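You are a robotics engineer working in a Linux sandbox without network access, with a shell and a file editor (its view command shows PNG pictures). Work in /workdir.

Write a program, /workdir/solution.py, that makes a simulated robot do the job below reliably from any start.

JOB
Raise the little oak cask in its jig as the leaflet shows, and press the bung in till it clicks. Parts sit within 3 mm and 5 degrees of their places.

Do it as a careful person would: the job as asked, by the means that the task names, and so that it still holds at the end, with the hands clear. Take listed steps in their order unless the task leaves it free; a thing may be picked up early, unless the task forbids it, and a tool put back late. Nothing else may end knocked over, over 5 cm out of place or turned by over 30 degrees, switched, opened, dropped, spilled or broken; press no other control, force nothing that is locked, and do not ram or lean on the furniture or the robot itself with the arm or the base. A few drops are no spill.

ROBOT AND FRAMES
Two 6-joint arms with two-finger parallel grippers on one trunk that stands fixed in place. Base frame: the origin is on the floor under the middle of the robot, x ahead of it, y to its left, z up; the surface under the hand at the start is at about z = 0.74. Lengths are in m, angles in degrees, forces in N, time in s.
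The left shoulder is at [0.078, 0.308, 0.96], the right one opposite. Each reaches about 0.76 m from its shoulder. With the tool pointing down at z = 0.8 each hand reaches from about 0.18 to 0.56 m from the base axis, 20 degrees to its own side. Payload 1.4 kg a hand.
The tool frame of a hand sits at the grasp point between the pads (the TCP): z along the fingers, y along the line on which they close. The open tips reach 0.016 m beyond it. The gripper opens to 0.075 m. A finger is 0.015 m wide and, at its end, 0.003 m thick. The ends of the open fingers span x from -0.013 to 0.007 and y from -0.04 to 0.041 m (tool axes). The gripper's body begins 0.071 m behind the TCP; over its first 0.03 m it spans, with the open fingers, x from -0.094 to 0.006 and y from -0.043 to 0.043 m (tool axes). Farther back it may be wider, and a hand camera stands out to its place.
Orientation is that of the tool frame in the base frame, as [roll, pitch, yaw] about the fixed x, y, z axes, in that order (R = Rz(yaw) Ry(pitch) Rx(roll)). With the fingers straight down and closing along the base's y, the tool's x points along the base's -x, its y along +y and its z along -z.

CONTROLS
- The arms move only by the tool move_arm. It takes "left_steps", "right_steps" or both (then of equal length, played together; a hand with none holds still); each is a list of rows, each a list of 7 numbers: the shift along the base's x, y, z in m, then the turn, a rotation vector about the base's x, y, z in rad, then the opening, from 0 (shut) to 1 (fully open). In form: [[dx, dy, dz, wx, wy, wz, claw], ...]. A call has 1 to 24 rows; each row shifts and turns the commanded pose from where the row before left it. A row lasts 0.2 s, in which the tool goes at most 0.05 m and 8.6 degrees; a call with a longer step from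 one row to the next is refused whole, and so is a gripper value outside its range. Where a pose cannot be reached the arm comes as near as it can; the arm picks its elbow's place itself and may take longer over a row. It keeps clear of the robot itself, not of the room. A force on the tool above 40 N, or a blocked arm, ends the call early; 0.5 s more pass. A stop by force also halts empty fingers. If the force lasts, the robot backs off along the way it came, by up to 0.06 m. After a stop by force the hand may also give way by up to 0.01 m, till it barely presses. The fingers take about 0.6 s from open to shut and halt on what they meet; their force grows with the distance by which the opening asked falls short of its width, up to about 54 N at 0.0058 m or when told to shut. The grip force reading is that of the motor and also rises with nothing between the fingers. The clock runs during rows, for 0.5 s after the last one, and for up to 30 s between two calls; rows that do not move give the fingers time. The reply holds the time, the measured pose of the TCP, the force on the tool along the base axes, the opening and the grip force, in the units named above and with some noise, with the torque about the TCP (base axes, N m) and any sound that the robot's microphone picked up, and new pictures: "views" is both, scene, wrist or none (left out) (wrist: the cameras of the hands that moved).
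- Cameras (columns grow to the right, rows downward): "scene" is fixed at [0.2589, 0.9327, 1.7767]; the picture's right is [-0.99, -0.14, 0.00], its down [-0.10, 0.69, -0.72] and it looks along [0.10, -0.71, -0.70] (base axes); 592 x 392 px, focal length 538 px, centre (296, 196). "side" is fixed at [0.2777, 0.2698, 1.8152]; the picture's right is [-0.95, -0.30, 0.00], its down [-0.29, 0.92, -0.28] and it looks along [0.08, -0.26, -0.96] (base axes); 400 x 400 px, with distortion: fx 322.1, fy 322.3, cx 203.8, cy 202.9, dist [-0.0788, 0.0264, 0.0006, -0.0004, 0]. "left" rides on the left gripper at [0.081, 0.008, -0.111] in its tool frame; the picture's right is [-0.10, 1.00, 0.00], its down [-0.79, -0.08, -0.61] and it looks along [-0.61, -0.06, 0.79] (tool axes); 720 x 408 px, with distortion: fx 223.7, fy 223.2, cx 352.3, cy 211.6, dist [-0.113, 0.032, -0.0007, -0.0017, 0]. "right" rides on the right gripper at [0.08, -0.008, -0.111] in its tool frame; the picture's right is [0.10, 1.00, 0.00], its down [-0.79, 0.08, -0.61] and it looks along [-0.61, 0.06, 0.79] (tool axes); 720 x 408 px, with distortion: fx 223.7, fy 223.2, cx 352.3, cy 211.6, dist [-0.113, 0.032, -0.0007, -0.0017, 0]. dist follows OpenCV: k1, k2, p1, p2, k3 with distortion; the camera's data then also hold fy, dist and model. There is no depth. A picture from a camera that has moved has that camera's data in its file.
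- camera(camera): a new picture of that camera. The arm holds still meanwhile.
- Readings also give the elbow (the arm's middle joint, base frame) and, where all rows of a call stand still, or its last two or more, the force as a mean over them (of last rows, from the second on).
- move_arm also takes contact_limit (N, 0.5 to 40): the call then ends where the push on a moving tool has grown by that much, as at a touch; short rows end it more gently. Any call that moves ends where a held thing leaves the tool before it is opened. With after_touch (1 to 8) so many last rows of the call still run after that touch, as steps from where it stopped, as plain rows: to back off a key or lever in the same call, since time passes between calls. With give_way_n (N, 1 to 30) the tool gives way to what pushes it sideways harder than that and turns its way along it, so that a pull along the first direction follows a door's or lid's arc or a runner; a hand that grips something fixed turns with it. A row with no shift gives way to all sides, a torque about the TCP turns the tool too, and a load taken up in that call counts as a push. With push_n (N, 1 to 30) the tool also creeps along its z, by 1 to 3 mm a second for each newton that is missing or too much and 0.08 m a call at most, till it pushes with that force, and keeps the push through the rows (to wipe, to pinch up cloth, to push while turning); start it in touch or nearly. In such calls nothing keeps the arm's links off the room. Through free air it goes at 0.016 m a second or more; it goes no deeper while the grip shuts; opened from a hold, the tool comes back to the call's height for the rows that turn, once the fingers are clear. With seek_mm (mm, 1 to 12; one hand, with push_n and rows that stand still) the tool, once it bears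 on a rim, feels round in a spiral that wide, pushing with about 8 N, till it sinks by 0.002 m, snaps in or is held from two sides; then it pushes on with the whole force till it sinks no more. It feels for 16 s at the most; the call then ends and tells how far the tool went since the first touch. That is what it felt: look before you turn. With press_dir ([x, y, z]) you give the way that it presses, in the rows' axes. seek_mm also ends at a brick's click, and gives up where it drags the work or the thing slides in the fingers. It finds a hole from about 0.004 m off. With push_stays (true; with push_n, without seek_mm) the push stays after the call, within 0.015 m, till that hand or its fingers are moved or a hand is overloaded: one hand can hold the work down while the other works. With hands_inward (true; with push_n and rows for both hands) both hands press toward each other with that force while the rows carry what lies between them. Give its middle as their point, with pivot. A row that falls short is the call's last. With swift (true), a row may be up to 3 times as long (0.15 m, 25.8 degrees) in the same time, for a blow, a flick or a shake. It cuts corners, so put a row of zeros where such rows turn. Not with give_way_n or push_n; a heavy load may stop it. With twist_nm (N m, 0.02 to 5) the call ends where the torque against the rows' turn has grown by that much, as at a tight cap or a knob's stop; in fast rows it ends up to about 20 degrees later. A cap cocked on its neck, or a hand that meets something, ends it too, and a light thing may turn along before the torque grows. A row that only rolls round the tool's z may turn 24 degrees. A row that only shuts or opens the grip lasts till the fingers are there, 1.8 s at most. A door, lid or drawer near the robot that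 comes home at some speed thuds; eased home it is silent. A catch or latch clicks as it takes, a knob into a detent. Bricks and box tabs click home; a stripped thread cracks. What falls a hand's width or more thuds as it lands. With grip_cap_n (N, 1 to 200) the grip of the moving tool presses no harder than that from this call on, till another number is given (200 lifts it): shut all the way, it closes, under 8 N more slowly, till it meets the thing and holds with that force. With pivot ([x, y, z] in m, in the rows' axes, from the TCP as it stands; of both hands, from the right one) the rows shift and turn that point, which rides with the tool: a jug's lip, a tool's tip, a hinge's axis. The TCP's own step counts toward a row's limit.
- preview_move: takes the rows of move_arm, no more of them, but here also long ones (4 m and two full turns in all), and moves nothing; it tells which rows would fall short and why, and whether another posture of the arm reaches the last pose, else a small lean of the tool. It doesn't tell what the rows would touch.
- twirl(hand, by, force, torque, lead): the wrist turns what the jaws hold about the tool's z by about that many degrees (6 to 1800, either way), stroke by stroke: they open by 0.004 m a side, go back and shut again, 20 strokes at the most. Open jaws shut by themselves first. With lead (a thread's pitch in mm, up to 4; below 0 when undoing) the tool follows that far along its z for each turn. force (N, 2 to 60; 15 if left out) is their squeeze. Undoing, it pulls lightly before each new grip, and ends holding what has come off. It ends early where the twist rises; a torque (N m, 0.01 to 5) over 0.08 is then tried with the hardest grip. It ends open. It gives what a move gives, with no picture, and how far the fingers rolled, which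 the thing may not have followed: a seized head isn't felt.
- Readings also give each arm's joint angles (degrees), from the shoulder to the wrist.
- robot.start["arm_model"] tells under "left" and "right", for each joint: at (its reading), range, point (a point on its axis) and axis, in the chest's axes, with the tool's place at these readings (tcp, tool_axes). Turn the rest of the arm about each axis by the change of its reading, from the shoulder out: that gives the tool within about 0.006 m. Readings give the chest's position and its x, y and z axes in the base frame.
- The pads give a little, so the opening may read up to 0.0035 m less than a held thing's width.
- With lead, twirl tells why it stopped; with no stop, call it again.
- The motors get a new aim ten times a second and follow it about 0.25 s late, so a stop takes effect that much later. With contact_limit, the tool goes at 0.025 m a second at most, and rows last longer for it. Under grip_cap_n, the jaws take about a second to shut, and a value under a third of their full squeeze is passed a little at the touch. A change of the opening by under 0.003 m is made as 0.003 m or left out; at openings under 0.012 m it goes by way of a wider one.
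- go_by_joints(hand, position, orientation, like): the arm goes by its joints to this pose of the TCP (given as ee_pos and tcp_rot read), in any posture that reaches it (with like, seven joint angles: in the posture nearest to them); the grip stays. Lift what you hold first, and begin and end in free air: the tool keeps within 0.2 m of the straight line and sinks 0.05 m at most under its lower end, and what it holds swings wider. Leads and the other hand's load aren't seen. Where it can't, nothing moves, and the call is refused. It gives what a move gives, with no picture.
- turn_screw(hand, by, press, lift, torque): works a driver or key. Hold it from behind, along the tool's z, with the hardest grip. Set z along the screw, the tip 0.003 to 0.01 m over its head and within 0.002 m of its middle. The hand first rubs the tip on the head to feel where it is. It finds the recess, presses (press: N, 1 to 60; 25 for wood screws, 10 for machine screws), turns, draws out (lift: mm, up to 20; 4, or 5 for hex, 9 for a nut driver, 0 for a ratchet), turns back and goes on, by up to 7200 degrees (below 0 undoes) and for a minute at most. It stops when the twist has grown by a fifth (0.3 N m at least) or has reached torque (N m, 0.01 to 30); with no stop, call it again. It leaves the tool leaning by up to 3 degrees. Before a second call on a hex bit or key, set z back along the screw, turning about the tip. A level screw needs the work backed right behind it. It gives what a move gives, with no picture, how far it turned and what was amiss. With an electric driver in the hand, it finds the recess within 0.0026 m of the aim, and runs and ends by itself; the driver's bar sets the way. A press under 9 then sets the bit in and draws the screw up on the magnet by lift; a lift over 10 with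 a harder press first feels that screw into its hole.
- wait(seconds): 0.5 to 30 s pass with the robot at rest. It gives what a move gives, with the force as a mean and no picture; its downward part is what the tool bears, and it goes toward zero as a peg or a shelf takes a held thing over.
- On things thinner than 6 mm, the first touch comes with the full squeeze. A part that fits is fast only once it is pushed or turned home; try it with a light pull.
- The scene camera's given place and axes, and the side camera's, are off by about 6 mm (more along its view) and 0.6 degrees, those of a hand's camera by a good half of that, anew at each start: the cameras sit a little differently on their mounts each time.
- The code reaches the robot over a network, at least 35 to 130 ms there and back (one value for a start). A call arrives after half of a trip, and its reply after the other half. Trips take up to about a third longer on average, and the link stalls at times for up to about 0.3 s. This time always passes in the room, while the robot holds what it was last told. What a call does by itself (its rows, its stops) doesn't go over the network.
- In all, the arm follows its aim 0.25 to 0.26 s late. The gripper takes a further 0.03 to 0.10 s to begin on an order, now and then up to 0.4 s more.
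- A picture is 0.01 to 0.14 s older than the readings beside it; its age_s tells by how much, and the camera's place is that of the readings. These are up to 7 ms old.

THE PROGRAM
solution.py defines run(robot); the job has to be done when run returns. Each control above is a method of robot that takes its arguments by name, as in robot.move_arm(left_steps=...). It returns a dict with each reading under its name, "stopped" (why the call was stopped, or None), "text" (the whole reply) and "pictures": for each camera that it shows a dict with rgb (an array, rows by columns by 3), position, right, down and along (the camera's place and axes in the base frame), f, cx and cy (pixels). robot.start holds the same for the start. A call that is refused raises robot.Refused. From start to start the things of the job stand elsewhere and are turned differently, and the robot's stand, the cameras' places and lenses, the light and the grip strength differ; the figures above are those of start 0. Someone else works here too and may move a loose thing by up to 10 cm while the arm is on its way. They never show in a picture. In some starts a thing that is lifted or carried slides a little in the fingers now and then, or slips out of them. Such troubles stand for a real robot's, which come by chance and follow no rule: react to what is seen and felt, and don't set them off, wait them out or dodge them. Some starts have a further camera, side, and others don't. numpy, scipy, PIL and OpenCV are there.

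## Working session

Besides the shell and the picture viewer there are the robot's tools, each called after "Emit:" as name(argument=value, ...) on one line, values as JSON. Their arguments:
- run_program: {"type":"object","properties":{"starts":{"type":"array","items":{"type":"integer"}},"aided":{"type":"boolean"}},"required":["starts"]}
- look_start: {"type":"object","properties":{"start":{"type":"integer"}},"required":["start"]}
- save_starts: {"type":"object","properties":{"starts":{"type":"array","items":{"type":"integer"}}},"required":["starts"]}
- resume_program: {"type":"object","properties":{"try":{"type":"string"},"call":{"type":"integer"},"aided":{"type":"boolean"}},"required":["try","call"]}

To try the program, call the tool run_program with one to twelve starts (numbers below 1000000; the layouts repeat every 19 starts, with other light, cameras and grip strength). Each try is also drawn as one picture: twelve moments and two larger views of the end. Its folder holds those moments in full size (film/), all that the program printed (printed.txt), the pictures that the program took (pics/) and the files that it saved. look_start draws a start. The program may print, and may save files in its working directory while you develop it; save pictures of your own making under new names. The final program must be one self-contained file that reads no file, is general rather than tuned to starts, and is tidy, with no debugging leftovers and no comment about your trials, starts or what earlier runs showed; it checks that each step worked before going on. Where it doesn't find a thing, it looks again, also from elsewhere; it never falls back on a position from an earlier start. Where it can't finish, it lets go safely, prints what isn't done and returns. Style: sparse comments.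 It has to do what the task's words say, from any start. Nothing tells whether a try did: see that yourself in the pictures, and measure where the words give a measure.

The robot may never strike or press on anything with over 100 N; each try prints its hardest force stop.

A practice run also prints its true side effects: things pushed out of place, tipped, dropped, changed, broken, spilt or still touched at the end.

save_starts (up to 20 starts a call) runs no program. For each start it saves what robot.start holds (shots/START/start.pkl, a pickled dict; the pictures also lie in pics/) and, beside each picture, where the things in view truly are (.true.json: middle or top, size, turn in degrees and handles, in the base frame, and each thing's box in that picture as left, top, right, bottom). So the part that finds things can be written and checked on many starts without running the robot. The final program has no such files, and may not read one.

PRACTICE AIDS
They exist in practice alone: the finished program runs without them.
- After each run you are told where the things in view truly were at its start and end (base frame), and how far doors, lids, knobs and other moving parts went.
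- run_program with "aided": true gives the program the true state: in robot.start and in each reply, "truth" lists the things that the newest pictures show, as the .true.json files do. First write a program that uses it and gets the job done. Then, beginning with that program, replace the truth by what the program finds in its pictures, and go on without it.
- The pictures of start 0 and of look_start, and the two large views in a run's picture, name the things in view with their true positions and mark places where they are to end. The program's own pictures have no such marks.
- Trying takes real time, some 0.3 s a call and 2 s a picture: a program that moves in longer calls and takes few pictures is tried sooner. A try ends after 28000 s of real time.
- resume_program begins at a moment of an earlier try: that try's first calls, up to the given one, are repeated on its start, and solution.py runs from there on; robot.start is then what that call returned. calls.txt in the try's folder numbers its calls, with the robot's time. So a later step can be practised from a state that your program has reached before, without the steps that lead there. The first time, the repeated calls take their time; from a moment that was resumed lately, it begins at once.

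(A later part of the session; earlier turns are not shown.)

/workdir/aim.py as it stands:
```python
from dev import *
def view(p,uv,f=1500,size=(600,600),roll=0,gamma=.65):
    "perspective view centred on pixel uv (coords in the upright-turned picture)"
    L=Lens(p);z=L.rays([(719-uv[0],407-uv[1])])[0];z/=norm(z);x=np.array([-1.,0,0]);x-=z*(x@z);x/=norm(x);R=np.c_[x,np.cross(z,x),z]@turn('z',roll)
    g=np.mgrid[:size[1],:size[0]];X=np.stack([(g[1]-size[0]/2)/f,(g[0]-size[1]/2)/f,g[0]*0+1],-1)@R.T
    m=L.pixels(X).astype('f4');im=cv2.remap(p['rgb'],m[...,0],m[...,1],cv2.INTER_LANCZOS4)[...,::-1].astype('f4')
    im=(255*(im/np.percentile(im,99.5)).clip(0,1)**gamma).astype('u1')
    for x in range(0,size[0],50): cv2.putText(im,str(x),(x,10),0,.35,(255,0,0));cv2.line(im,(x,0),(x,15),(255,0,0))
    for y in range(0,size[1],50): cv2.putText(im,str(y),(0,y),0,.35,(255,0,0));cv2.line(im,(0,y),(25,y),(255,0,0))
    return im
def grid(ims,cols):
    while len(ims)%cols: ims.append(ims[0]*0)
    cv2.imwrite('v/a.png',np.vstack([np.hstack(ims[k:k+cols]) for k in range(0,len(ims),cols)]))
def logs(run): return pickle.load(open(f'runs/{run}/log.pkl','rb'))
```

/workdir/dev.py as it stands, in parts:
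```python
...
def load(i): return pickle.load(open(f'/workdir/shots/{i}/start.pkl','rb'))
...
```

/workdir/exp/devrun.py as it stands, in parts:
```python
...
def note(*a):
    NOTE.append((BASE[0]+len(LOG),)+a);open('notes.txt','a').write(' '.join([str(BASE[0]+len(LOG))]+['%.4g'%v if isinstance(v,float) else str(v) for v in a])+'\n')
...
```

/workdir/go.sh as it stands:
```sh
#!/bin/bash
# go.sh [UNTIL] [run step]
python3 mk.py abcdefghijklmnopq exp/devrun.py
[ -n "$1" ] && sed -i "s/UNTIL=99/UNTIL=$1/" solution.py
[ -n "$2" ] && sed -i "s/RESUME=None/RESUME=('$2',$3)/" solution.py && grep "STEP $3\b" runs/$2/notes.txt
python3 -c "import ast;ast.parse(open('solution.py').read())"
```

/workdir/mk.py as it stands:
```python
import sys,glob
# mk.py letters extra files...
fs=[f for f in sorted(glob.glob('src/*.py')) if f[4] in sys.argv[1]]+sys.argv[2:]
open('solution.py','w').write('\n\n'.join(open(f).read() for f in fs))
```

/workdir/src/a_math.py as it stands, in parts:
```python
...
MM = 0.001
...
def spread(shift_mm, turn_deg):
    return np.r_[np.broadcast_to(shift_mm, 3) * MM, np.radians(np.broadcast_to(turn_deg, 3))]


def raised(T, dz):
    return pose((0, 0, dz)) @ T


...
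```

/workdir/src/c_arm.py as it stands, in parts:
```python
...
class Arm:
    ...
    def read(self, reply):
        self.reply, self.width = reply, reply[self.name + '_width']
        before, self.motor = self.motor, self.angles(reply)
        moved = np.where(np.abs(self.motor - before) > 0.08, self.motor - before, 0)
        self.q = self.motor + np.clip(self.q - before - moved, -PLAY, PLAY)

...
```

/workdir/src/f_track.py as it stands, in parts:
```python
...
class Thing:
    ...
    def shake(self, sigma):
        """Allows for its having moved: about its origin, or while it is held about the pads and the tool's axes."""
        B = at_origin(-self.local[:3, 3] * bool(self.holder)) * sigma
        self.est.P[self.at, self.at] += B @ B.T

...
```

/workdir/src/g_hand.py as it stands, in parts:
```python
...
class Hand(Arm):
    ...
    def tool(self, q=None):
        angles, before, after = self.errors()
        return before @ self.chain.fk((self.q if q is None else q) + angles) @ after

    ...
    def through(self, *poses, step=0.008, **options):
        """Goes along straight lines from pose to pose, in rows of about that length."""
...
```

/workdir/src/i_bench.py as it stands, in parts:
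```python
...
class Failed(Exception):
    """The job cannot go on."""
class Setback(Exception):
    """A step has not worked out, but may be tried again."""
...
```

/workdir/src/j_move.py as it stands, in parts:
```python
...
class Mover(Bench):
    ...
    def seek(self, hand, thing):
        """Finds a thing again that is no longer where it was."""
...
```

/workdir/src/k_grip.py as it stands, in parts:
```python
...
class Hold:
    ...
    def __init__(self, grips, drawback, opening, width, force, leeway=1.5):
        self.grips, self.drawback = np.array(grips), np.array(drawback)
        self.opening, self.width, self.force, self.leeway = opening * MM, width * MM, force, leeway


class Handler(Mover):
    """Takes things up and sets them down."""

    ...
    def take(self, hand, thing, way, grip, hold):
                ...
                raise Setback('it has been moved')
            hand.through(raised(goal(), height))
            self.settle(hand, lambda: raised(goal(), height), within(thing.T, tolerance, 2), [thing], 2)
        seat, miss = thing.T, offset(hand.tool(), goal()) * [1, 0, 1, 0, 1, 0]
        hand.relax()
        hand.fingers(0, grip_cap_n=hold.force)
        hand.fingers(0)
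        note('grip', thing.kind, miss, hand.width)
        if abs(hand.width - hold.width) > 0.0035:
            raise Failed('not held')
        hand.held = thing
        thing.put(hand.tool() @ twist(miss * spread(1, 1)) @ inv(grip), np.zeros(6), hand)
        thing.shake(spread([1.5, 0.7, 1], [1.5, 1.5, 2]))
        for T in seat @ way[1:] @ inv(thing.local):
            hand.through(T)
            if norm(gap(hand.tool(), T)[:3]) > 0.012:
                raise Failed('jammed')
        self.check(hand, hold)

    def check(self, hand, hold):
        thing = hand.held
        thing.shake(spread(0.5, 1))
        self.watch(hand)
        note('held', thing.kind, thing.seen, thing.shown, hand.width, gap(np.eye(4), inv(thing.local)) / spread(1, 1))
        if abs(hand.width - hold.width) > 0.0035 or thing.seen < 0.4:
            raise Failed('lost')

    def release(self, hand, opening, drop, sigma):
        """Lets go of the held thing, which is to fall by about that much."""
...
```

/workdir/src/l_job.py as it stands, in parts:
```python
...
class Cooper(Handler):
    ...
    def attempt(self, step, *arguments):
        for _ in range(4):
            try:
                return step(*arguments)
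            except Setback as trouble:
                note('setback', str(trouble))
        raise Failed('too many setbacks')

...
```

```bash
cd /workdir; export OMP_NUM_THREADS=1; ls runs; cat runs/017*/notes.txt; tail -8 runs/017*/calls.txt | cut -c1-250; cat > tapstat.py <<'E'
import pickle,sys,glob,numpy as np
np.set_printoptions(precision=2,suppress=True,linewidth=200)
T=[]
for r in sys.argv[1:]:
    for f in glob.glob(f'runs/{r}*/taps.pkl'): T+=pickle.load(open(f,'rb'))
C=np.array([t[3] for t in T]);Q=np.array([t[4] for t in T]);print(len(T))
if len(T)<20:
    for t in T: print(t[0],t[1],t[3],t[4])
for j in range(6):
    for lo,hi in (0,0),(1e-6,.15),(.15,.3),(.3,.6),(.6,2):
        m=(abs(C[:,j])>=lo)&(abs(C[:,j])<=hi)
        if m.sum():
            s=np.where(C[m,j]==0,1,np.sign(C[m,j]));e=(Q[m,j]-C[m,j])*s
            print('J',j+1,lo,hi,'n',m.sum(),'mean err %.2f sd %.2f max %.2f'%(e.mean(),e.std(),abs(e).max()))
E
python3 tapstat.py 017; cat world.py zv.py
```

```text
002_start16
003_start16
004_start7
005_start5
005_start7
006_start5
006_start7
007_start7
008_start7
009_start1
009_start12
009_start14
009_start2
009_start3
009_start9
010_start3
011_start3
012_start3
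013_start3
014_start3
015_start3
016_start3
017_start3
0 STEP 0 () 1
21 STEP 1 ('foot hoop',) 27
21 plan 0.05589 left small hoop [0.4 0.1 0.7] lean 30 [   0.    0.    0.   -0.   -0. -120.]
34 grip small hoop [-0.3 -0.   0.1  0.   0.4  0. ] 0.0012
35 FAIL Halted('stopped in row 8 (left hand): the held thing left the tool; the commanded pose is now the measured one') [('attempt', 1405), ('lay', 1342), ('fetch', 1319), ('take', 1211), ('through', 792), ('follow', 204), ('send', 192), ('call', 182)]
28 84.7 s move_arm
29 85.4 s move_arm
30 87.1 s move_arm
31 87.8 s move_arm
32 88.9 s move_arm
33 90.0 s move_arm
34 91.0 s move_arm
35 93.1 s move_arm
2
26 left [ 0.   -0.21  0.   -0.48  0.09  0.  ] [ 0.01 -0.25 -0.01 -0.7   0.04  0.  ]
30 left [ 0.    0.    0.   -0.93  0.14 -0.04] [-0.05 -0.07  0.01 -0.9   0.15  0.  ]
J 1 0 0 n 2 mean err -0.02 sd 0.03 max 0.05
J 2 0 0 n 1 mean err -0.07 sd 0.00 max 0.07
J 2 0.15 0.3 n 1 mean err 0.04 sd 0.00 max 0.04
J 3 0 0 n 2 mean err 0.00 sd 0.01 max 0.01
J 4 0.3 0.6 n 1 mean err 0.22 sd 0.00 max 0.22
J 4 0.6 2 n 1 mean err -0.03 sd 0.00 max 0.03
J 5 1e-06 0.15 n 2 mean err -0.02 sd 0.03 max 0.05
J 6 0 0 n 1 mean err 0.00 sd 0.00 max 0.00
J 6 1e-06 0.15 n 1 mean err -0.04 sd 0.00 max 0.04
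# a Mover filled from the truth, for planning tests
from aim import *
class R:
    def __init__(s,st): s.start=st
YS=[.092,.148,.204,.26,.316,-.192,-.248,-.304,-.36]
def make(i,cls=None,robot=None,dx=0,j4=0,j6=0):
    b=(cls or Mover)(robot or R(load(i)));z=np.zeros(6)
    b.things=[Thing(b.est,'jig',pose((.5405,-.05,.7555)),z),Thing(b.est,'long rack',pose((.5094,.204,.74)),z),Thing(b.est,'short rack',pose((.5094,-.276,.74)),z)]+[Thing(b.est,'stave',pose((.5104,y,.748),turn('z',180)),z) for y in YS]
    b.things+=[Thing(b.est,t['name'].replace('cask ',''),pose((*t['centre'][:2],.74),turn('z',t['yaw']+90)),z) for t in truth(i) if 'stave' not in t['name']]
    for h in b.left,b.right:
        b.est.x[h.stand][:]=[dx,0,-.001,0,-.015,0];b.est.x[h.offset][:]=[0,.7,0,j4,0,j6]
    return b
from calib import *
def zoomed(p,cam,th,at,f=1000,size=(480,400),draw=True):
    pc=Picture(p);L=pc.lens;z=apply(inv(cam),at);z/=norm(z);x=np.cross(z,cam[2,:3]);x/=norm(x);R=np.c_[x,np.cross(z,x),z]
    g=np.mgrid[:size[1],:size[0]];X=np.stack([(g[1]-size[0]/2)/f,(g[0]-size[1]/2)/f,g[0]*0+1],-1)@R.T
    m=L.pixels(X).astype('f4');im=cv2.remap(p['rgb'],m[...,0],m[...,1],cv2.INTER_LANCZOS4)[...,::-1].astype('f4');im=(255*(im/np.percentile(im,99.5)).clip(0,1)**.8).astype('u1')
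    sc=Scene(L,cam,[(t.mesh,t.T) for t in th])
    for i,t in enumerate(th):
        if not draw or getattr(t,'kind','')=='fingers': continue
        o=sc.outline(i)
        if len(o['X']):
            d,s=pc.edges(o,2);P=apply(inv(cam)@t.T,o['X'])@R;uv=P[:,:2]/P[:,2:]*f+np.array(size)/2
            for u,ok in zip(uv,(s>.3)&(abs(d)<1.3)):
                if abs(u).max()<2000: cv2.circle(im,tuple(np.round(u*8).astype(int)),9,(255,0,0) if ok else (0,0,255),-1,16,3)
    return im
if __name__=='__main__':
  ims=[]
  for s,h,k in [(3,'right',17),(14,'right',19),(9,'left',21),(1,'left',17),(2,'right',19),(12,'right',17)]:
    st,LOG,NOTE=logs(f'009_start{s}');C=pickle.load(open(f'cal_{s}.pkl','rb'));n=[n for n in NOTE if n[0]=='shot' and n[1]==h][k];p=LOG[n[2]][2]['pictures'][h];cam=C[h][2][k]['T']
    th=[t for t in loose(Filter(),truth(s)) if t.kind=='large hoop'];t=min(th,key=lambda t:norm(t.T[:3,3]-cam[:3,3]));ims.append(zoomed(p,cam,[t],t.T[:3,3]))
  grid(ims,3)
```

```bash
cd /workdir; export OMP_NUM_THREADS=1; python3 - <<'E'
import pickle,numpy as np
np.set_printoptions(precision=4,suppress=True,linewidth=200)
S,L,N=pickle.load(open('runs/017_start3/log.pkl','rb'))
for i in range(29,35):
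    k,r=L[i]
    print(i+1,{a:b for a,b in k.items() if 'steps' not in a},len(k['left_steps']),r['time_s'],r['left_ee_pos'],r['left_width'],r['left_grip_force'],r['left_ft_force'],r['stopped'], r.get('sound'), [t for t in r if t not in ('truth',)] if i==34 else '')
print(np.array(L[34][0]['left_steps']))
E
ls runs/017_start3; cat runs/017_start3/printed.txt
```

```text
30 {} 4 87.1 [0.3792, 0.0988, 0.7635] 0.0222 0.0 [-0.2, 0.1, 0.6] None None 
31 {'views': 'wrist'} 1 87.8 [0.3792, 0.0988, 0.7635] 0.0222 0.0 [0.2, -0.6, 0.8] None None 
32 {} 1 88.9 [0.3792, 0.0987, 0.7635] 0.0222 0.0 [-0.7, 0.3, 0.7] None None 
33 {'grip_cap_n': 54} 2 90.0 [0.3789, 0.0984, 0.7635] 0.0012 54.8 [-0.3, 0.0, 0.4] None None 
34 {} 2 91.0 [0.3789, 0.0984, 0.7635] 0.0012 55.3 [-0.3, 0.5, 0.2] None None 
35 {} 11 93.1 [0.38, 0.0994, 0.8045] 0.0 40.9 [-1.0, -0.4, -3.3] stopped in row 8 (left hand): the held thing left the tool; the commanded pose is now the measured one None ['stopped', 'time_s', 'left_ee_pos', 'left_tcp_rot', 'left_ft_force', 'left_wrist_torque', 'left_width', 'left_grip_force', 'left_joint angles', 'left_elbow', 'right_ee_pos', 'right_tcp_rot', 'right_ft_force', 'right_wrist_torque', 'right_width', 'right_grip_force', 'right_joint angles', 'right_elbow', "left joints allow a turn about the tool's z of", 'chest position', 'chest axes', 'stopped in row 8 (left hand)']
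[[ 0.0073 -0.0026  0.0099 -0.0173 -0.0154 -0.0067  0.    ]
 [-0.0002  0.0002  0.0045  0.0001  0.0005 -0.0002  0.    ]
 [-0.0002  0.0002  0.0066 -0.0002  0.0001 -0.0004  0.    ]
 [-0.0003  0.0002  0.0078 -0.0003  0.0001 -0.0005  0.    ]
 [-0.0003  0.0002  0.0081 -0.0003  0.0001 -0.0005  0.    ]
 [-0.0003  0.0002  0.0077 -0.0003  0.0001 -0.0005  0.    ]
 [-0.0002  0.0002  0.0065 -0.0002  0.0001 -0.0004  0.    ]
 [-0.0002  0.0001  0.0045 -0.0002  0.0001 -0.0003  0.    ]
 [ 0.      0.      0.      0.      0.      0.      0.    ]
 [ 0.      0.      0.      0.      0.      0.      0.    ]
 [ 0.      0.      0.      0.      0.      0.      0.    ]]
calls.txt
film
film.png
log.pkl
notes.txt
pics
printed.txt
solution.py
state0.pkl
state1.pkl
state99.pkl
taps.pkl
1 Halted('stopped in row 8 (left hand): the held thing left the tool; the commanded pose is now the measured one')
```

```bash
cd /workdir; export OMP_NUM_THREADS=1; python3 - <<'E'
import re
p='src/k_grip.py';s=open(p).read()
s=s.replace('''        self.opening, self.width, self.force, self.leeway = opening * MM, width * MM, force, leeway
''','''        self.opening, self.width, self.force, self.leeway = opening * MM, width * MM, force, leeway

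    def fits(self, width):
        return abs(width - self.width) < min(0.0035, 0.7 * self.width)
''')
s=s.replace('''        if abs(hand.width - hold.width) > 0.0035:
            raise Failed('not held')
        hand.held = thing
''','''        hand.held, hand.hold = thing, hold
''')
s=s.replace('''        thing.shake(spread([1.5, 0.7, 1], [1.5, 1.5, 2]))
        for T''','''        thing.shake(spread([1.5, 0.7, 1], [1.5, 1.5, 2]))
        if not hold.fits(hand.width):
            raise Setback('the grip has missed')
        for T''')
s=s.replace("raise Failed('jammed')","raise Setback('it is jammed')")
s=s.replace('''        if abs(hand.width - hold.width) > 0.0035 or thing.seen < 0.4:
            raise Failed('lost')
''','''        if not hold.fits(hand.width) or thing.seen < 0.4:
            raise Setback('it is not in the fingers as it should be')
''')
s+='''
    def recover(self):
        """After a setback, finds again what a hand has lost."""
        for hand in self.left, self.right:
            thing = hand.held
            if thing and not hand.hold.fits(hand.width):
                self.release(hand, hand.hold.opening, 0, spread(5, 5))
                hand.through(raised(hand.tool(), 0.04))
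                self.seek(hand, thing)
            elif thing:
                raise Failed('still held')
'''
open(p,'w').write(s)
p='src/l_job.py';s=open(p).read()
s=s.replace('''            except Setback as trouble:
                note('setback', str(trouble))
''','''            except (Halted, Setback) as trouble:
                note('setback', str(trouble))
                self.recover()
''')
open(p,'w').write(s)
E
./go.sh 6 017_start3 1
```

```text
21 STEP 1 ('foot hoop',) 27
```

Emit:
resume_program(try="017_start3", call=21, aided=true)

```text
start 3: the program ran to its end; ended at 592 s after 319 calls; force stops 0; side effects: none; picture: runs/018_start3/film.png
truly, at the start (base frame, m): small hoop middle [0.41, 0.145, 0.748], turned -92.0 degrees; large hoop middle [0.382, -0.25, 0.747], turned -89.0 degrees; large hoop middle [0.421, 0.335, 0.747], turned -93.0 degrees; small hoop middle [0.382, -0.393, 0.748], turned -103.0 degrees; cask bottom middle [0.402, 0.03, 0.757], turned -89.0 degrees; oak stave middle [0.508, 0.092, 0.818], turned -90.0 degrees; oak stave middle [0.508, 0.148, 0.818], turned -90.0 degrees; oak stave middle [0.508, 0.204, 0.818], turned -90.0 degrees; oak stave middle [0.508, 0.26, 0.818], turned -90.0 degrees; oak stave middle [0.508, 0.316, 0.818], turned -90.0 degrees; oak stave middle [0.508, -0.192, 0.818], turned -90.0 degrees; oak stave middle [0.508, -0.248, 0.818], turned -90.0 degrees; oak stave middle [0.508, -0.304, 0.818], turned -90.0 degrees; oak stave middle [0.508, -0.36, 0.818], turned -90.0 degrees; cask head middle [0.401, -0.101, 0.754], turned -94.0 degrees; bung middle [0.591, -0.471, 0.754], turned -57.0 degrees
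truly, at the end (base frame, m): small hoop middle [0.541, -0.05, 0.764], turned -132.0 degrees; large hoop middle [0.382, -0.25, 0.747], turned -89.0 degrees; large hoop middle [0.542, -0.05, 0.799], turned -151.0 degrees; small hoop middle [0.382, -0.393, 0.748], turned -103.0 degrees; cask bottom middle [0.541, -0.051, 0.769], turned -90.0 degrees; oak stave middle [0.566, -0.005, 0.826], turned 151.0 degrees; oak stave middle [0.508, 0.148, 0.818], turned -90.0 degrees; oak stave middle [0.508, 0.204, 0.818], turned -90.0 degrees; oak stave middle [0.508, 0.26, 0.818], turned -90.0 degrees; oak stave middle [0.59, -0.032, 0.826], turned 110.0 degrees; oak stave middle [0.508, -0.192, 0.818], turned -90.0 degrees; oak stave middle [0.508, -0.248, 0.818], turned -90.0 degrees; oak stave middle [0.508, -0.304, 0.818], turned -90.0 degrees; oak stave middle [0.508, -0.36, 0.818], turned -90.0 degrees; cask head middle [0.401, -0.101, 0.754], turned -94.0 degrees; bung middle [0.591, -0.471, 0.754], turned -57.0 degrees
```

```bash
cd /workdir; export OMP_NUM_THREADS=1; cat runs/018*/notes.txt; python3 tapstat.py 018
```

```text
21 STEP 1 ('foot hoop',) 1
21 plan 0.05589 left small hoop [0.4 0.1 0.7] lean 30 [   0.    0.    0.   -0.   -0. -120.]
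38 grip small hoop [-1.  -0.   0.6  0.   0.  -0. ] 0.0009
40 held small hoop 0.9275 321 0.0009 [  53.6   -4.4   22.9 -110.6  109.9   29.9]
40 way [0.] [   0.    0.    0.   -0.   -0. -160.] [   0.    0.   10.   -0.   -0. -160.] [   0.    0.   30.   -0.   -0. -160.] [   0.    0.   62.   -0.   -0. -160.] [61.9 61.3 59.6 55.7]
43 held small hoop 0.9405 323 0.0009 [  53.9   -4.4   23.3 -110.8  109.7   30.4]
45 over [ 1.2 -3.3 34.6 -0.8  0.3  0.5]
47 regained small hoop 0.4188 0.762 [ 0.3 -0.3 -1.2  0.1  2.8  0.3]
47 over [ 2.8 -2.8  9.5 -4.3 -0.3 -0.4]
72 stair 8 [ 1.  -0.4  5.2 -1.  -1.1  0.4]
97 stair 2 [ 1.  -0.3  0.5 -0.2 -0.3 -0.6]
101 laid 0.6542 [ 1.1 -0.9 -0.1  0.1 -0.5 -0.8]
101 STEP 2 ('bottom',) 12
101 plan 0.07152 left bottom [0.4 0.  0.7] lean 35 [  0.   0.   0.   0.   0. 180.]
110 grip bottom [-0.7 -0.   0.9  0.   0.   0. ] 0.063
112 held bottom 0.9684 241 0.063 [  5.5   0.2  40.5 171.4   0.3 -53.9]
112 way [0.] [  0.   0.   0.   0.   0. 180.] [  0.   0.  10.   0.   0. 180.] [  0.   0.  35.   0.   0. 180.] [47.8 46.7 43.3]
114 held bottom 0.968 236 0.063 [   5.4    0.1   40.5 -171.5    0.5   54.6]
116 over [ 3.2 -2.5  9.2 -0.3 -0.5 -0.1]
124 stair 8 [-0.2 -0.4  7.9  0.1  0.2 -0.1]
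140 stair 2 [ 0.4  0.   1.5 -0.1  0.  -0.1]
144 laid 0.9672 [ 0.8 -0.6 -0.4 -0.   0.1 -0.1]
144 STEP 3 ('waist hoop',) 20
144 plan 0.1056 left large hoop [0.4 0.3 0.7] lean 30 [  0.   0.   0.  -0.  -0. -90.]
159 grip large hoop [-1.3  0.   0.  -0.   0.  -0. ] 0.0006
161 held large hoop 0.9616 375 0.0006 [  58.1   -4.4   20.4 -109.8  111.3   30.1]
161 way [0.] [   0.    0.    0.   -0.   -0. -150.] [   0.    0.   10.   -0.   -0. -150.] [   0.    0.   30.   -0.   -0. -150.] [57.9 56.8 54.1]
164 held large hoop 0.9449 385 0.0006 [  57.9   -4.    20.8 -112.1  113.9   27. ]
166 over [ 0.5 -1.4 10.9 -0.2 -0.1  0.1]
180 stair 8 [ 1.4  0.3  9.2  0.4 -0.1 -0.2]
204 stair 2 [-0.3 -0.6  1.5 -0.1  0.5 -0.1]
208 laid 0.9547 [-0.5 -0.4  0.7 -0.1  0.  -0.3]
208 STEP 4 (20,) 43
208 plan 2.764 left stave [0.5 0.3 0.7] lean 44 [ 0.   0.   0.   0.  -1.2  0. ]
220 grip stave [-0.5  0.   0.1  0.   0.1  0. ] 0.009
223 held stave 0.9243 142 0.009 [ -1.    4.6 142.2 103.5 100.6 -39.7]
223 way [0.4] [ 0.   0.   5.  -2.  -1.5 -0. ] [-1.   0.  24.  -3.2 -1.5 -0. ] [ -2.    0.   62.  -10.   -4.   -0.3] [41.1 41.6 62.2]
226 held stave 0.8858 166 0.009 [ -1.1   4.4 141.9 101.2 101.1 -39.8]
228 over [-0.6  2.7 24.6 -3.1 -1.3  0. ] [-0.8 -0.1]
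245 stair 15 [-0.2  0.4 19.5 -2.9 -1.9  0.5] 0.7938 [-0.9  0.4 -4.1  0.4 -0.7]
254 stair 7 [-0.1  0.7 10.4 -2.2 -1.1  1.1] 0.846 [-0.9  0.3 -4.  -0.3  0.7]
263 stair 0 [ 0.3  0.5  4.6 -2.1 -1.5  0.1] 0.8021 [-0.9  0.4 -3.8 -0.2  0.7]
267 regained stave 0.2632 0.888 [ 0.4  0.1  0.3 -1.5  0.8 -2. ]
267 stood 20 0.888 [-0.1  0.1  0.1 -2.4  1.4 -0.7]
267 STEP 5 (60,) 64
267 plan 1.579 right stave [0.5 0.1 0.7] lean 53 [ 0.   0.   0.   0.  -1.5  0. ]
281 grip stave [-0.2  0.   0.3 -0.  -0.2 -0. ] 0.0087
284 held stave 0.9611 202 0.0087 [ -0.9   3.7 141.5  95.5  95.4 -46.5]
284 way [0.1] [ 0.   0.   5.  -0.4  0.   0. ] [-1.1  2.9 24.  -0.3 -0.   3.7] [-2.8  8.6 62.   0.   0.  11. ] [43.7 48.8 53.6]
287 held stave 0.9249 209 0.0087 [ -1.1   4.1 141.5  95.9  95.4 -45.9]
289 over [-1.7  5.  23.3  0.4 -0.1  3.8] [-0.5 -0.3]
314 stair 15 [-1.7  2.3 18.2 -0.5 -0.6  2.7] 0.8604 [-0.9 -1.  -3.8 -0.4  1.3]
319 stair 7 [-0.2  0.2 13.3 -0.8 -0.6  2.7] 0.8995 [-0.7 -0.5 -3.8 -0.2  1.4]
336 stair 0 [-0.4  1.   4.6 -0.7 -1.6  0.3] 0.8933 [-0.7 -0.3 -4.  -0.   0.9]
340 stood 60 0.6761 [-0.7  0.7  0.5 -0.1  0.9  2.8]
340 STEP 6
169
J 1 0 0 n 164 mean err -0.00 sd 0.03 max 0.08
J 1 0.15 0.3 n 3 mean err 0.08 sd 0.03 max 0.11
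J 1 0.3 0.6 n 2 mean err 0.02 sd 0.05 max 0.07
J 2 0 0 n 51 mean err 0.00 sd 0.01 max 0.04
J 2 1e-06 0.15 n 24 mean err -0.07 sd 0.12 max 0.38
J 2 0.15 0.3 n 44 mean err -0.11 sd 0.17 max 0.58
J 2 0.3 0.6 n 39 mean err -0.02 sd 0.45 max 1.41
J 2 0.6 2 n 11 mean err 0.17 sd 0.32 max 0.78
J 3 0 0 n 165 mean err 0.05 sd 0.21 max 1.07
J 3 1e-06 0.15 n 1 mean err -0.13 sd 0.00 max 0.13
J 3 0.6 2 n 3 mean err 0.48 sd 0.23 max 0.74
J 4 0 0 n 102 mean err -0.01 sd 0.11 max 0.69
J 4 1e-06 0.15 n 10 mean err 0.05 sd 0.14 max 0.27
J 4 0.15 0.3 n 28 mean err -0.14 sd 0.20 max 0.74
J 4 0.3 0.6 n 20 mean err -0.05 sd 0.27 max 0.53
J 4 0.6 2 n 9 mean err 0.33 sd 0.19 max 0.62
J 5 0 0 n 34 mean err -0.00 sd 0.04 max 0.10
J 5 1e-06 0.15 n 60 mean err -0.01 sd 0.11 max 0.38
J 5 0.15 0.3 n 56 mean err -0.11 sd 0.12 max 0.30
J 5 0.3 0.6 n 15 mean err -0.16 sd 0.16 max 0.42
J 5 0.6 2 n 4 mean err -0.04 sd 0.20 max 0.30
J 6 0 0 n 63 mean err 0.01 sd 0.03 max 0.13
J 6 1e-06 0.15 n 31 mean err -0.02 sd 0.10 max 0.27
J 6 0.15 0.3 n 34 mean err -0.01 sd 0.16 max 0.43
J 6 0.3 0.6 n 33 mean err 0.11 sd 0.19 max 0.59
J 6 0.6 2 n 8 mean err 0.16 sd 0.21 max 0.61
```

View /workdir/runs/018_start3/film.png

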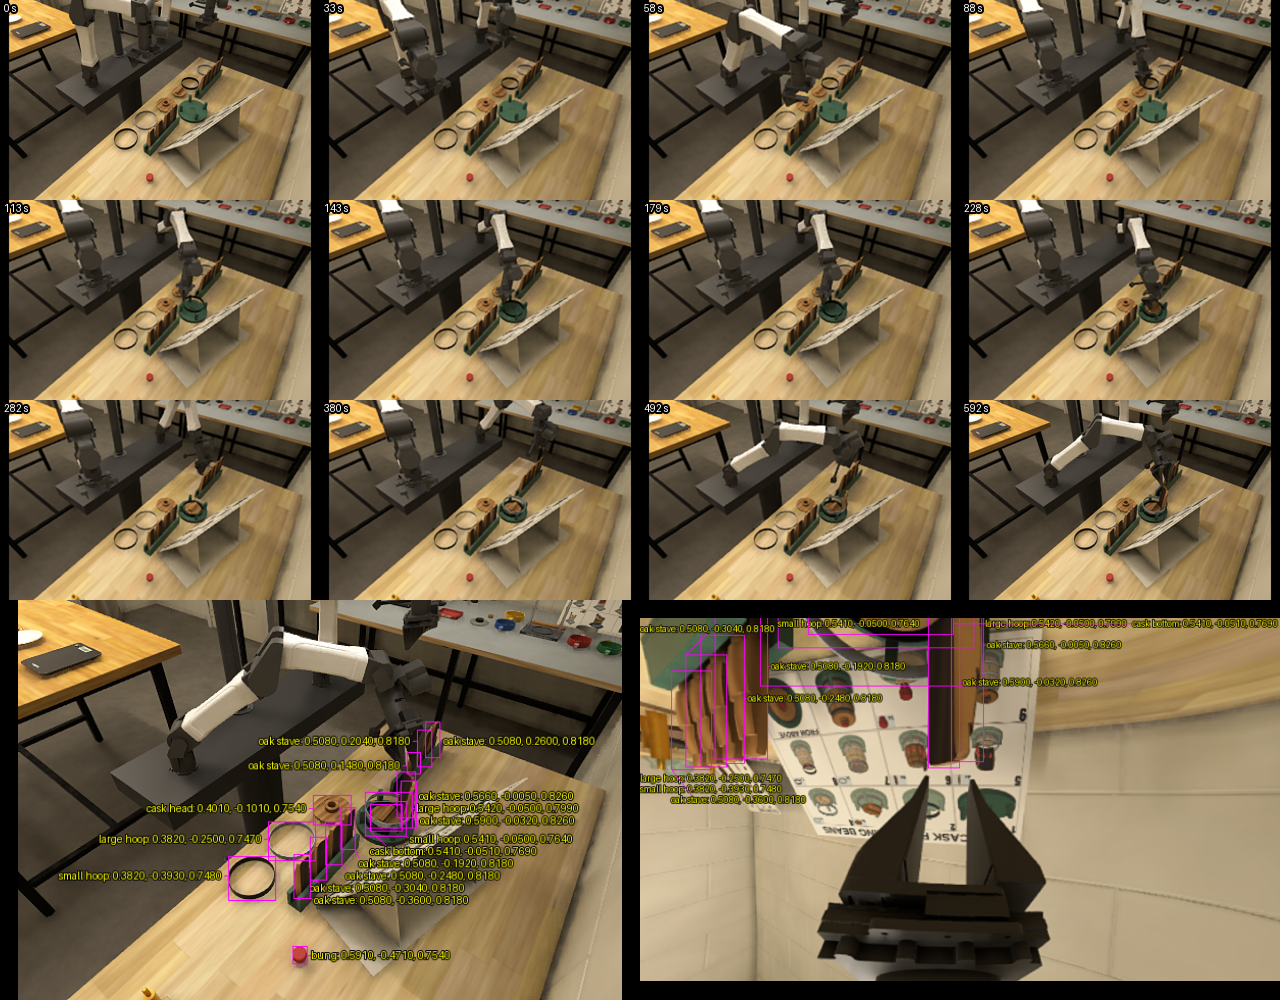

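```bash
cd /workdir; export OMP_NUM_THREADS=1; ./go.sh 13 018_start3 6; python3 - <<'E'
import pickle,numpy as np
np.set_printoptions(precision=2,suppress=True,linewidth=200)
T=pickle.load(open('runs/018_start3/taps.pkl','rb'))
for t in T:
    if 46<t[0]<97 or 288<t[0]<315: print(t[0],t[3],t[4])
E
```

```text
340 STEP 6
49 [ 0.    0.29  0.   -1.    0.2   0.  ] [ 0.03  0.34 -0.   -0.94  0.18  0.01]
50 [-0.47  0.    0.   -0.29 -1.2   0.45] [-0.44  0.    0.02 -0.16 -1.06  0.77]
51 [ 0.    0.    0.   -0.29  0.    0.  ] [ 0.05 -0.04  0.05 -0.05 -0.03  0.04]
52 [ 0.    0.    0.   -0.26  0.18 -0.04] [ 0.   -0.    0.02 -0.06  0.26  0.  ]
53 [-0.27  0.    0.   -0.24 -0.86  0.  ] [-0.36  0.02  0.01 -0.21 -0.74  0.03]
54 [ 0.    0.    0.    0.   -0.38 -0.24] [ 0.    0.01  0.02  0.02 -0.32 -0.18]
55 [ 0.   -0.44  0.9  -0.87 -0.03  0.  ] [-0.04 -0.02  1.08 -1.21 -0.13 -0.09]
57 [ 0.   -0.56  0.    0.    0.16  0.57] [ 0.03 -0.06  0.1  -0.2   0.11  0.79]
58 [ 0.   -0.5   0.    0.    0.17  0.  ] [ 0.02 -0.18  0.2  -0.1   0.03  0.03]
59 [ 0.   -0.45  0.    0.    0.18 -0.19] [-0.   -0.03  0.28 -0.33  0.09 -0.13]
60 [ 0.   -0.51  0.    0.    0.09  0.  ] [ 0.   -0.37  0.13  0.01  0.08 -0.01]
61 [ 0.   -0.24  0.    0.    0.   -0.27] [ 0.04 -0.02  0.68 -0.69 -0.08 -0.11]
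62 [ 0.   -0.48  0.    0.    0.18 -0.17] [-0.04 -0.58  0.44  0.01  0.11 -0.09]
63 [ 0.    0.    0.   -0.46 -0.07 -0.26] [-0.01  0.02  0.01 -0.3  -0.11 -0.19]
65 [ 0.   -0.39  0.89 -0.96  0.   -0.16] [-0.07 -0.04  1.39 -1.58 -0.08 -0.59]
66 [ 0.   -0.52  0.    0.   -0.15  0.58] [-0.01 -0.05  0.03 -0.09 -0.01  0.37]
67 [ 0.   -0.47  0.    0.   -0.15  0.4 ] [-0.   -0.03 -0.03 -0.01 -0.17  0.19]
68 [ 0.   -0.41  0.    0.    0.    0.28] [ 0.   -0.04 -0.01 -0.01  0.04  0.2 ]
69 [ 0.   -0.38  0.    0.    0.    0.22] [-0.02 -0.04  0.02  0.01 -0.07  0.08]
70 [ 0.   -0.34  0.    0.    0.    0.  ] [-0.02 -0.01 -0.   -0.01  0.03 -0.  ]
71 [ 0.   -0.32  0.    0.   -0.12  0.  ] [ 0.   -0.09 -0.   -0.   -0.02  0.01]
74 [ 0.    0.42  0.   -0.42  0.13 -0.5 ] [-0.    0.34  0.01 -0.18  0.18 -0.73]
75 [ 0.    0.    0.    0.   -0.14 -0.42] [-0.07  0.01 -0.01  0.   -0.32 -0.43]
76 [ 0.   -0.2   0.66 -0.82  0.    0.26] [ 0.06 -0.35  1.4  -1.4   0.02  0.24]
77 [ 0.   -0.15  0.   -0.22  0.12  0.  ] [ 0.03  0.    0.01 -0.1   0.08  0.03]
78 [ 0.   -0.2   0.    0.    0.09 -0.29] [ 0.01 -0.09  0.2  -0.09  0.05 -0.17]
79 [ 0.   -0.14  0.   -0.21  0.07  0.  ] [ 0.07 -0.1   0.31 -0.39  0.1  -0.02]
80 [ 0.   -0.16  0.   -0.15  0.18  0.  ] [ 0.   -0.14  0.38 -0.42  0.05  0.02]
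82 [ 0.   -0.14  0.   -0.25 -0.19  0.49] [ 0.01  0.    0.   -0.29 -0.07  1.08]
83 [ 0.   -0.15  0.    0.   -0.06 -0.4 ] [-0.01 -0.04  0.03  0.01  0.01 -0.4 ]
84 [ 0.   -0.13  0.    0.   -0.12 -0.14] [ 0.04  0.04 -0.03 -0.02 -0.12  0.02]
85 [ 0.   -0.15  0.    0.    0.12 -0.05] [ 0.02 -0.01  0.01  0.01  0.28  0.01]
86 [ 0.   -0.15  0.    0.   -0.1  -0.09] [-0.01  0.   -0.01  0.01 -0.1  -0.01]
87 [ 0.   -0.16  0.    0.    0.    0.  ] [-0.05 -0.01  0.01  0.01  0.01  0.02]
88 [ 0.   -0.15  0.    0.   -0.2  -0.14] [-0.06 -0.04  0.03 -0.01 -0.17 -0.11]
90 [ 0.    0.    0.    0.    0.12 -0.58] [ 0.    0.02  0.04  0.08  0.26 -0.6 ]
91 [ 0.   -0.17  0.    0.   -0.14  0.  ] [-0.06 -0.03  0.03  0.   -0.26  0.01]
92 [ 0.   -0.16  0.    0.   -0.05 -0.05] [-0.07 -0.02  0.    0.01 -0.02 -0.03]
93 [ 0.    0.    0.   -0.27 -0.21  0.37] [-0.03  0.02  0.   -0.   -0.08  0.47]
94 [ 0.   -0.18  0.    0.   -0.26 -0.5 ] [ 0.02 -0.    0.01 -0.01 -0.11 -0.71]
95 [ 0.   -0.17  0.    0.   -0.11  0.15] [ 0.01  0.01  0.01 -0.   -0.02  0.36]
96 [ 0.   -0.2   0.    0.   -0.06 -0.19] [ 0.01 -0.01  0.01  0.01 -0.01 -0.17]
291 [ 0.    0.64  0.   -0.57  1.    0.99] [ 0.    1.41  0.01 -0.54  0.81  1.6 ]
292 [ 0.   -0.76  0.    0.    0.25 -0.5 ] [-0.04 -0.9  -0.07 -0.    0.01 -0.83]
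293 [0.   0.14 0.   0.   0.12 0.11] [ 0.01  0.36  0.   -0.   -0.02  0.32]
294 [ 0.   -0.21  0.    0.    0.16 -0.19] [ 0.02  0.   -0.    0.01 -0.01 -0.02]
295 [ 0.   -0.2   0.    0.    0.21 -0.14] [-0.02 -0.04  0.07 -0.03  0.03 -0.04]
296 [ 0.   -0.18  0.    0.    0.17  0.  ] [-0.01 -0.01 -0.    0.01  0.02  0.02]
297 [ 0.   -0.17  0.    0.    0.15  0.  ] [ 0.01 -0.66  1.07 -0.1  -0.01  0.01]
299 [ 0.    0.    0.   -0.65  0.24  0.23] [ 0.01  0.    0.58 -1.03  0.    0.54]
300 [ 0.   -0.32  0.    0.    0.28 -0.28] [-0.01 -0.3   0.33 -0.06 -0.02 -0.17]
301 [ 0.   -0.19  0.    0.    0.35  0.3 ] [-0.02 -0.04  0.02 -0.01 -0.    0.47]
302 [ 0.   -0.17  0.    0.    0.31 -0.18] [ 0.   -0.01 -0.    0.01  0.03 -0.06]
303 [ 0.   -0.16  0.    0.    0.28 -0.11] [-0.06  0.01 -0.01 -0.01  0.09 -0.08]
304 [ 0.   -0.16  0.   -0.16  0.   -0.45] [-0.01 -0.03  0.57 -0.31 -0.02 -0.49]
305 [ 0.   -0.43  0.    0.    0.08  0.6 ] [ 0.02 -0.89  0.11  0.01 -0.02  0.84]
307 [0.   0.42 0.   0.   0.34 0.  ] [-0.07  0.04  0.07 -0.03  0.13  0.  ]
308 [0.   0.31 0.   0.   0.07 0.  ] [-0.03  0.07 -0.    0.01 -0.05  0.  ]
309 [0.   0.23 0.   0.   0.05 0.  ] [-0.01  0.01  0.01  0.02  0.01  0.01]
310 [0.  0.2 0.  0.  0.  0. ] [0.03 0.03 0.23 0.01 0.01 0.01]
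311 [ 0.    0.14  0.   -0.25  0.07  0.  ] [ 0.02 -0.02  0.08 -0.31 -0.02  0.  ]
312 [ 0.    0.12  0.   -0.32  0.   -0.78] [ 0.03  0.03  0.31 -0.5   0.03 -0.87]
313 [ 0.19  0.    0.   -0.22  0.32 -0.29] [ 0.22  0.01  0.01  0.    0.09 -0.18]
```

Emit:
resume_program(try="018_start3", call=340, aided=true)

```text
start 3: the program ran to its end; ended at 823 s after 140 calls; force stops 1, the hardest at 40 N; side effects: none; picture: runs/019_start3/film.png
truly, at the start (base frame, m): small hoop middle [0.41, 0.145, 0.748], turned -92.0 degrees; large hoop middle [0.382, -0.25, 0.747], turned -89.0 degrees; large hoop middle [0.421, 0.335, 0.747], turned -93.0 degrees; small hoop middle [0.382, -0.393, 0.748], turned -103.0 degrees; cask bottom middle [0.402, 0.03, 0.757], turned -89.0 degrees; oak stave middle [0.508, 0.092, 0.818], turned -90.0 degrees; oak stave middle [0.508, 0.148, 0.818], turned -90.0 degrees; oak stave middle [0.508, 0.204, 0.818], turned -90.0 degrees; oak stave middle [0.508, 0.26, 0.818], turned -90.0 degrees; oak stave middle [0.508, 0.316, 0.818], turned -90.0 degrees; oak stave middle [0.508, -0.192, 0.818], turned -90.0 degrees; oak stave middle [0.508, -0.248, 0.818], turned -90.0 degrees; oak stave middle [0.508, -0.304, 0.818], turned -90.0 degrees; oak stave middle [0.508, -0.36, 0.818], turned -90.0 degrees; cask head middle [0.401, -0.101, 0.754], turned -94.0 degrees; bung middle [0.591, -0.471, 0.754], turned -57.0 degrees
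truly, at the end (base frame, m): small hoop middle [0.564, 0.012, 0.761], turned -111.0 degrees; large hoop middle [0.382, -0.25, 0.747], turned -89.0 degrees; large hoop middle [0.424, -0.018, 0.772], turned -148.0 degrees; small hoop middle [0.382, -0.393, 0.748], turned -103.0 degrees; cask bottom middle [0.385, -0.002, 0.757], turned 86.0 degrees; oak stave middle [0.512, 0.122, 0.818], turned -91.0 degrees; oak stave middle [0.506, 0.164, 0.819], turned -90.0 degrees; oak stave middle [0.51, 0.207, 0.819], turned -90.0 degrees; oak stave middle [0.508, 0.26, 0.818], turned -90.0 degrees; oak stave middle [0.508, 0.316, 0.818], turned -90.0 degrees; oak stave middle [0.508, -0.192, 0.818], turned -90.0 degrees; oak stave middle [0.514, -0.249, 0.819], turned -90.0 degrees; oak stave middle [0.514, -0.304, 0.819], turned -90.0 degrees; oak stave middle [0.505, -0.045, 0.776], turned 63.0 degrees; cask head middle [0.401, -0.106, 0.754], turned -94.0 degrees; bung middle [0.591, -0.471, 0.754], turned -57.0 degrees
7 Failed('too many setbacks')
```

```bash
cd /workdir; export OMP_NUM_THREADS=1; cat runs/019*/notes.txt
```

```text
340 STEP 6 (340,) 2
340 plan 1.187 right stave [ 0.5 -0.4  0.7] lean 38 [ 0.   0.   0.   0.  -1.2  0. ]
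380 grip stave [-0.7 -0.  -1.4  0.  -0.6  0. ] 0.0087
383 held stave 0.8737 150 0.0087 [  -0.8   -2.9  143.3 -106.   106.7   33.6]
383 way [0.1] [0.  0.  5.  0.4 0.  0. ] [-1.1 -2.9 24.   1.4 -0.  -3.7] [ -2.8  -8.6  62.    7.   -0.7 -11. ] [42.  46.2 62.9]
386 held stave 0.7368 166 0.0087 [  -0.9   -3.   143.3 -105.9  105.6   34.1]
388 regained stave 0.01 0.206 [ 1.  -0.4 -1.2  6.8  5.9 -1. ]
388 over [-2.3 -6.2 23.5  0.3  0.6 -3.5] [-1.3  0.1]
413 stair 15 [-8.7 -6.6 -0.1 -1.5  3.1  1.2] 0.2479 [-2.1  0.9 -3.5  0.1  0.8]
414 regained large hoop 0.07793 0.2192 [ 4.4 -4.9 -4.5  0.4 -4.5 -0.7]
422 regained small hoop 0.09954 0.2054 [-3.4  1.1  0.5 -0.4 -0.7 -0. ]
422 stair 7 [-4.4 -5.5 -0.1 -0.6  1.6  1.4] 0.3985 [-2.3  1.  -3.4  0.2  0.9]
439 stair 0 [-3.6 -0.4 -0.5  0.9  0.3  1.7] 0.2833 [-2.4  0.9 -3.4  0.1  0.9]
443 stood 340 0.4523 [-9.8 -0.1 -0.8  0.2  0.2  1.4]
443 STEP 7 (300,) 24
443 plan 0.9692 right stave [ 0.5 -0.3  0.7] lean 29 [ 0.   0.   0.   0.  -1.2  0. ]
448 regained stave 0.1625 0.5301 [-0.4  0.9 -1.7 -8.5  3.2  2.5]
455 regained stave 0.294 0.8706 [-4.7 -3.6  0.8  5.6  5.7 -0.5]
455 setback a pose was out of reach
455 plan 4.032 right stave [ 0.5 -0.2  0.7] lean 23 [ 0.   0.   0.   0.  -1.2  0. ]
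459 regained stave 0.427 0.5855 [-2.4 -2.4  3.8  6.9  3.7 -2.7]
467 regained stave 0.09968 0.2446 [-2.1 -2.   1.5  6.2 -2.3  4.8]
475 regained stave 0.005302 0.8536 [ -1.9   3.2  -2.6 -17.3   8.7  -2. ]
475 setback a pose was out of reach
475 plan 7.748 right stave [ 0.5 -0.2  0.7] lean 20 [ 0.   0.   0.   0.  -1.2  0. ]
478 setback a pose was out of reach
478 plan 7.793 right stave [ 0.5 -0.2  0.7] lean 20 [ 0.   0.   0.   0.  -1.2  0. ]
480 setback a pose was out of reach
480 FAIL Failed('too many setbacks') [('attempt', 1423)]
```

View /workdir/runs/019_start3/film.png

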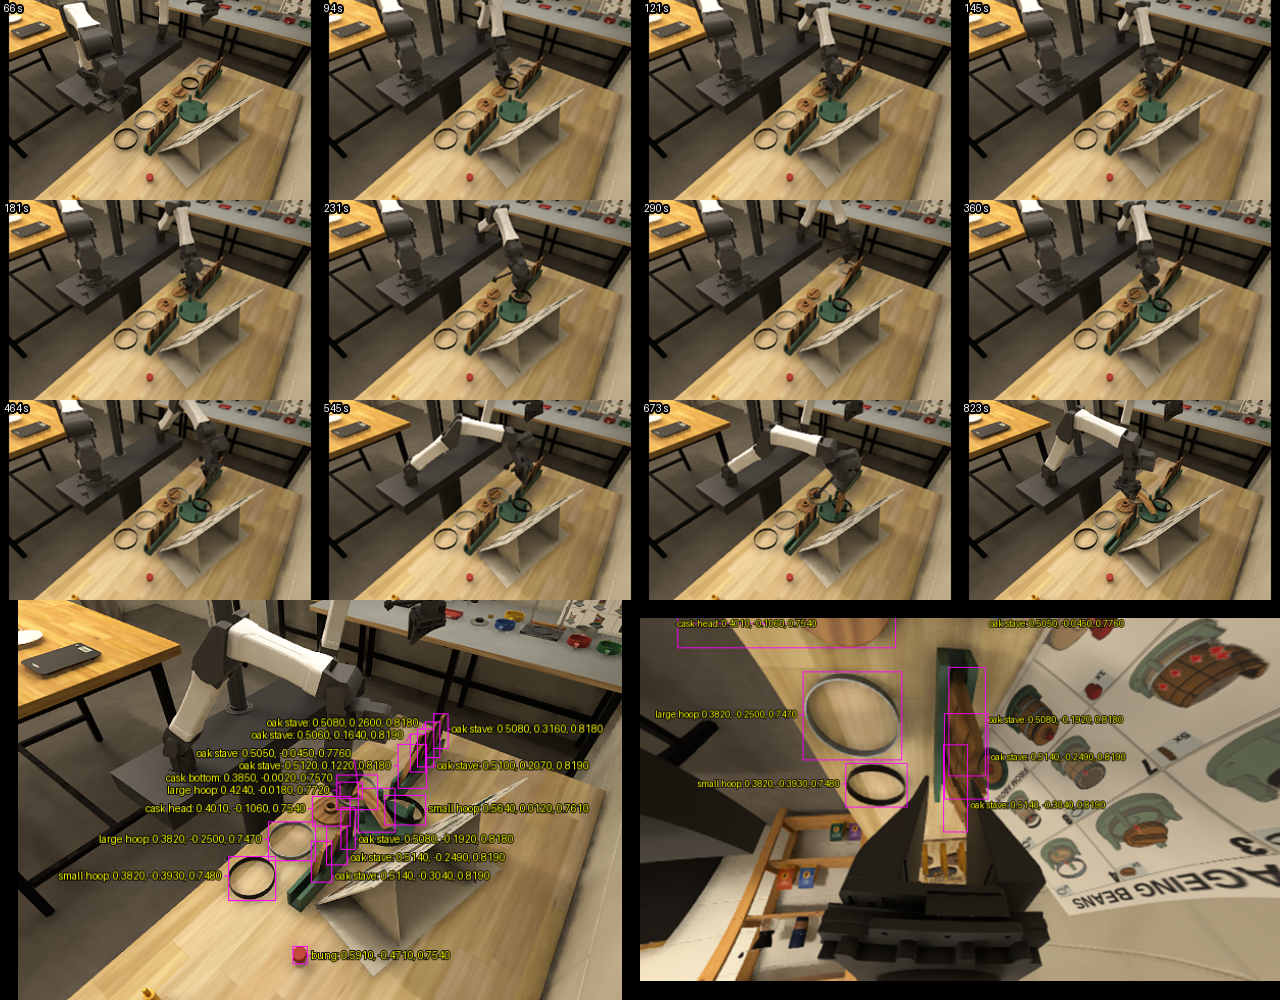

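```bash
cd /workdir; head -3 runs/018*/calls.txt; sed -n '19,45p' runs/018*/calls.txt | tr '\n' ';'; tail -2 runs/018*/calls.txt; echo; sed -n '19,45p' runs/019*/calls.txt| tr '\n' ';'; sed -n '338,343p' runs/019*/calls.txt; ls runs/019*/film; python3 - <<'E'
import pickle,numpy as np
S,L,N=pickle.load(open('runs/019_start3/log.pkl','rb'))
print(L[0][1]['time_s'],L[0][1]['right_ee_pos'],L[0][1]['left_ee_pos'])
S,L,N=pickle.load(open('runs/018_start3/log.pkl','rb'))
print(L[-1][1]['time_s'],L[-1][1]['right_ee_pos'],L[-1][1]['left_ee_pos'])
E
```

```text
1 3.2 s move_arm
2 7.4 s move_arm
3 8.3 s move_arm
19 64.9 s move_arm;20 65.6 s move_arm;21 70.1 s move_arm;22 76.0 s move_arm;23 76.7 s move_arm;24 79.8 s move_arm;25 80.5 s move_arm;26 83.0 s move_arm;27 83.7 s move_arm;28 85.6 s move_arm;29 86.9 s move_arm;30 88.3 s move_arm;31 89.6 s move_arm;32 91.0 s move_arm;33 92.3 s move_arm;34 93.7 s move_arm;35 94.4 s move_arm;36 95.8 s move_arm;37 96.9 s move_arm;38 97.9 s move_arm;39 100.6 s move_arm;40 101.4 s move_arm;41 106.1 s move_arm;42 109.1 s move_arm;43 109.8 s move_arm;44 112.6 s move_arm;45 113.3 s move_arm;339 591.0 s move_arm
340 591.8 s move_arm

19 64.9 s move_arm;20 65.6 s move_arm;21 70.1 s move_arm;22 76.0 s move_arm;23 76.7 s move_arm;24 79.8 s move_arm;25 80.5 s move_arm;26 83.0 s move_arm;27 83.7 s move_arm;28 85.6 s move_arm;29 86.9 s move_arm;30 88.3 s move_arm;31 89.6 s move_arm;32 91.0 s move_arm;33 92.3 s move_arm;34 93.7 s move_arm;35 94.4 s move_arm;36 95.8 s move_arm;37 96.9 s move_arm;38 97.9 s move_arm;39 100.6 s move_arm;40 101.4 s move_arm;41 104.8 s move_arm;42 107.8 s move_arm;43 108.5 s move_arm;44 111.3 s move_arm;45 112.0 s move_arm;338 589.5 s move_arm
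339 591.7 s move_arm
340 592.4 s move_arm
341 598.0 s move_arm
342 598.7 s move_arm
343 601.5 s move_arm
00_66s.png
01_94s.png
02_121s.png
03_145s.png
04_181s.png
05_231s.png
06_290s.png
07_360s.png
08_464s.png
09_545s.png
10_673s.png
11_823s.png
598.0 [0.4993, -0.3548, 0.9499] [0.2818, 0.5094, 1.0049]
591.8 [0.5539, -0.0047, 0.932] [0.3107, 0.4201, 1.0238]
```

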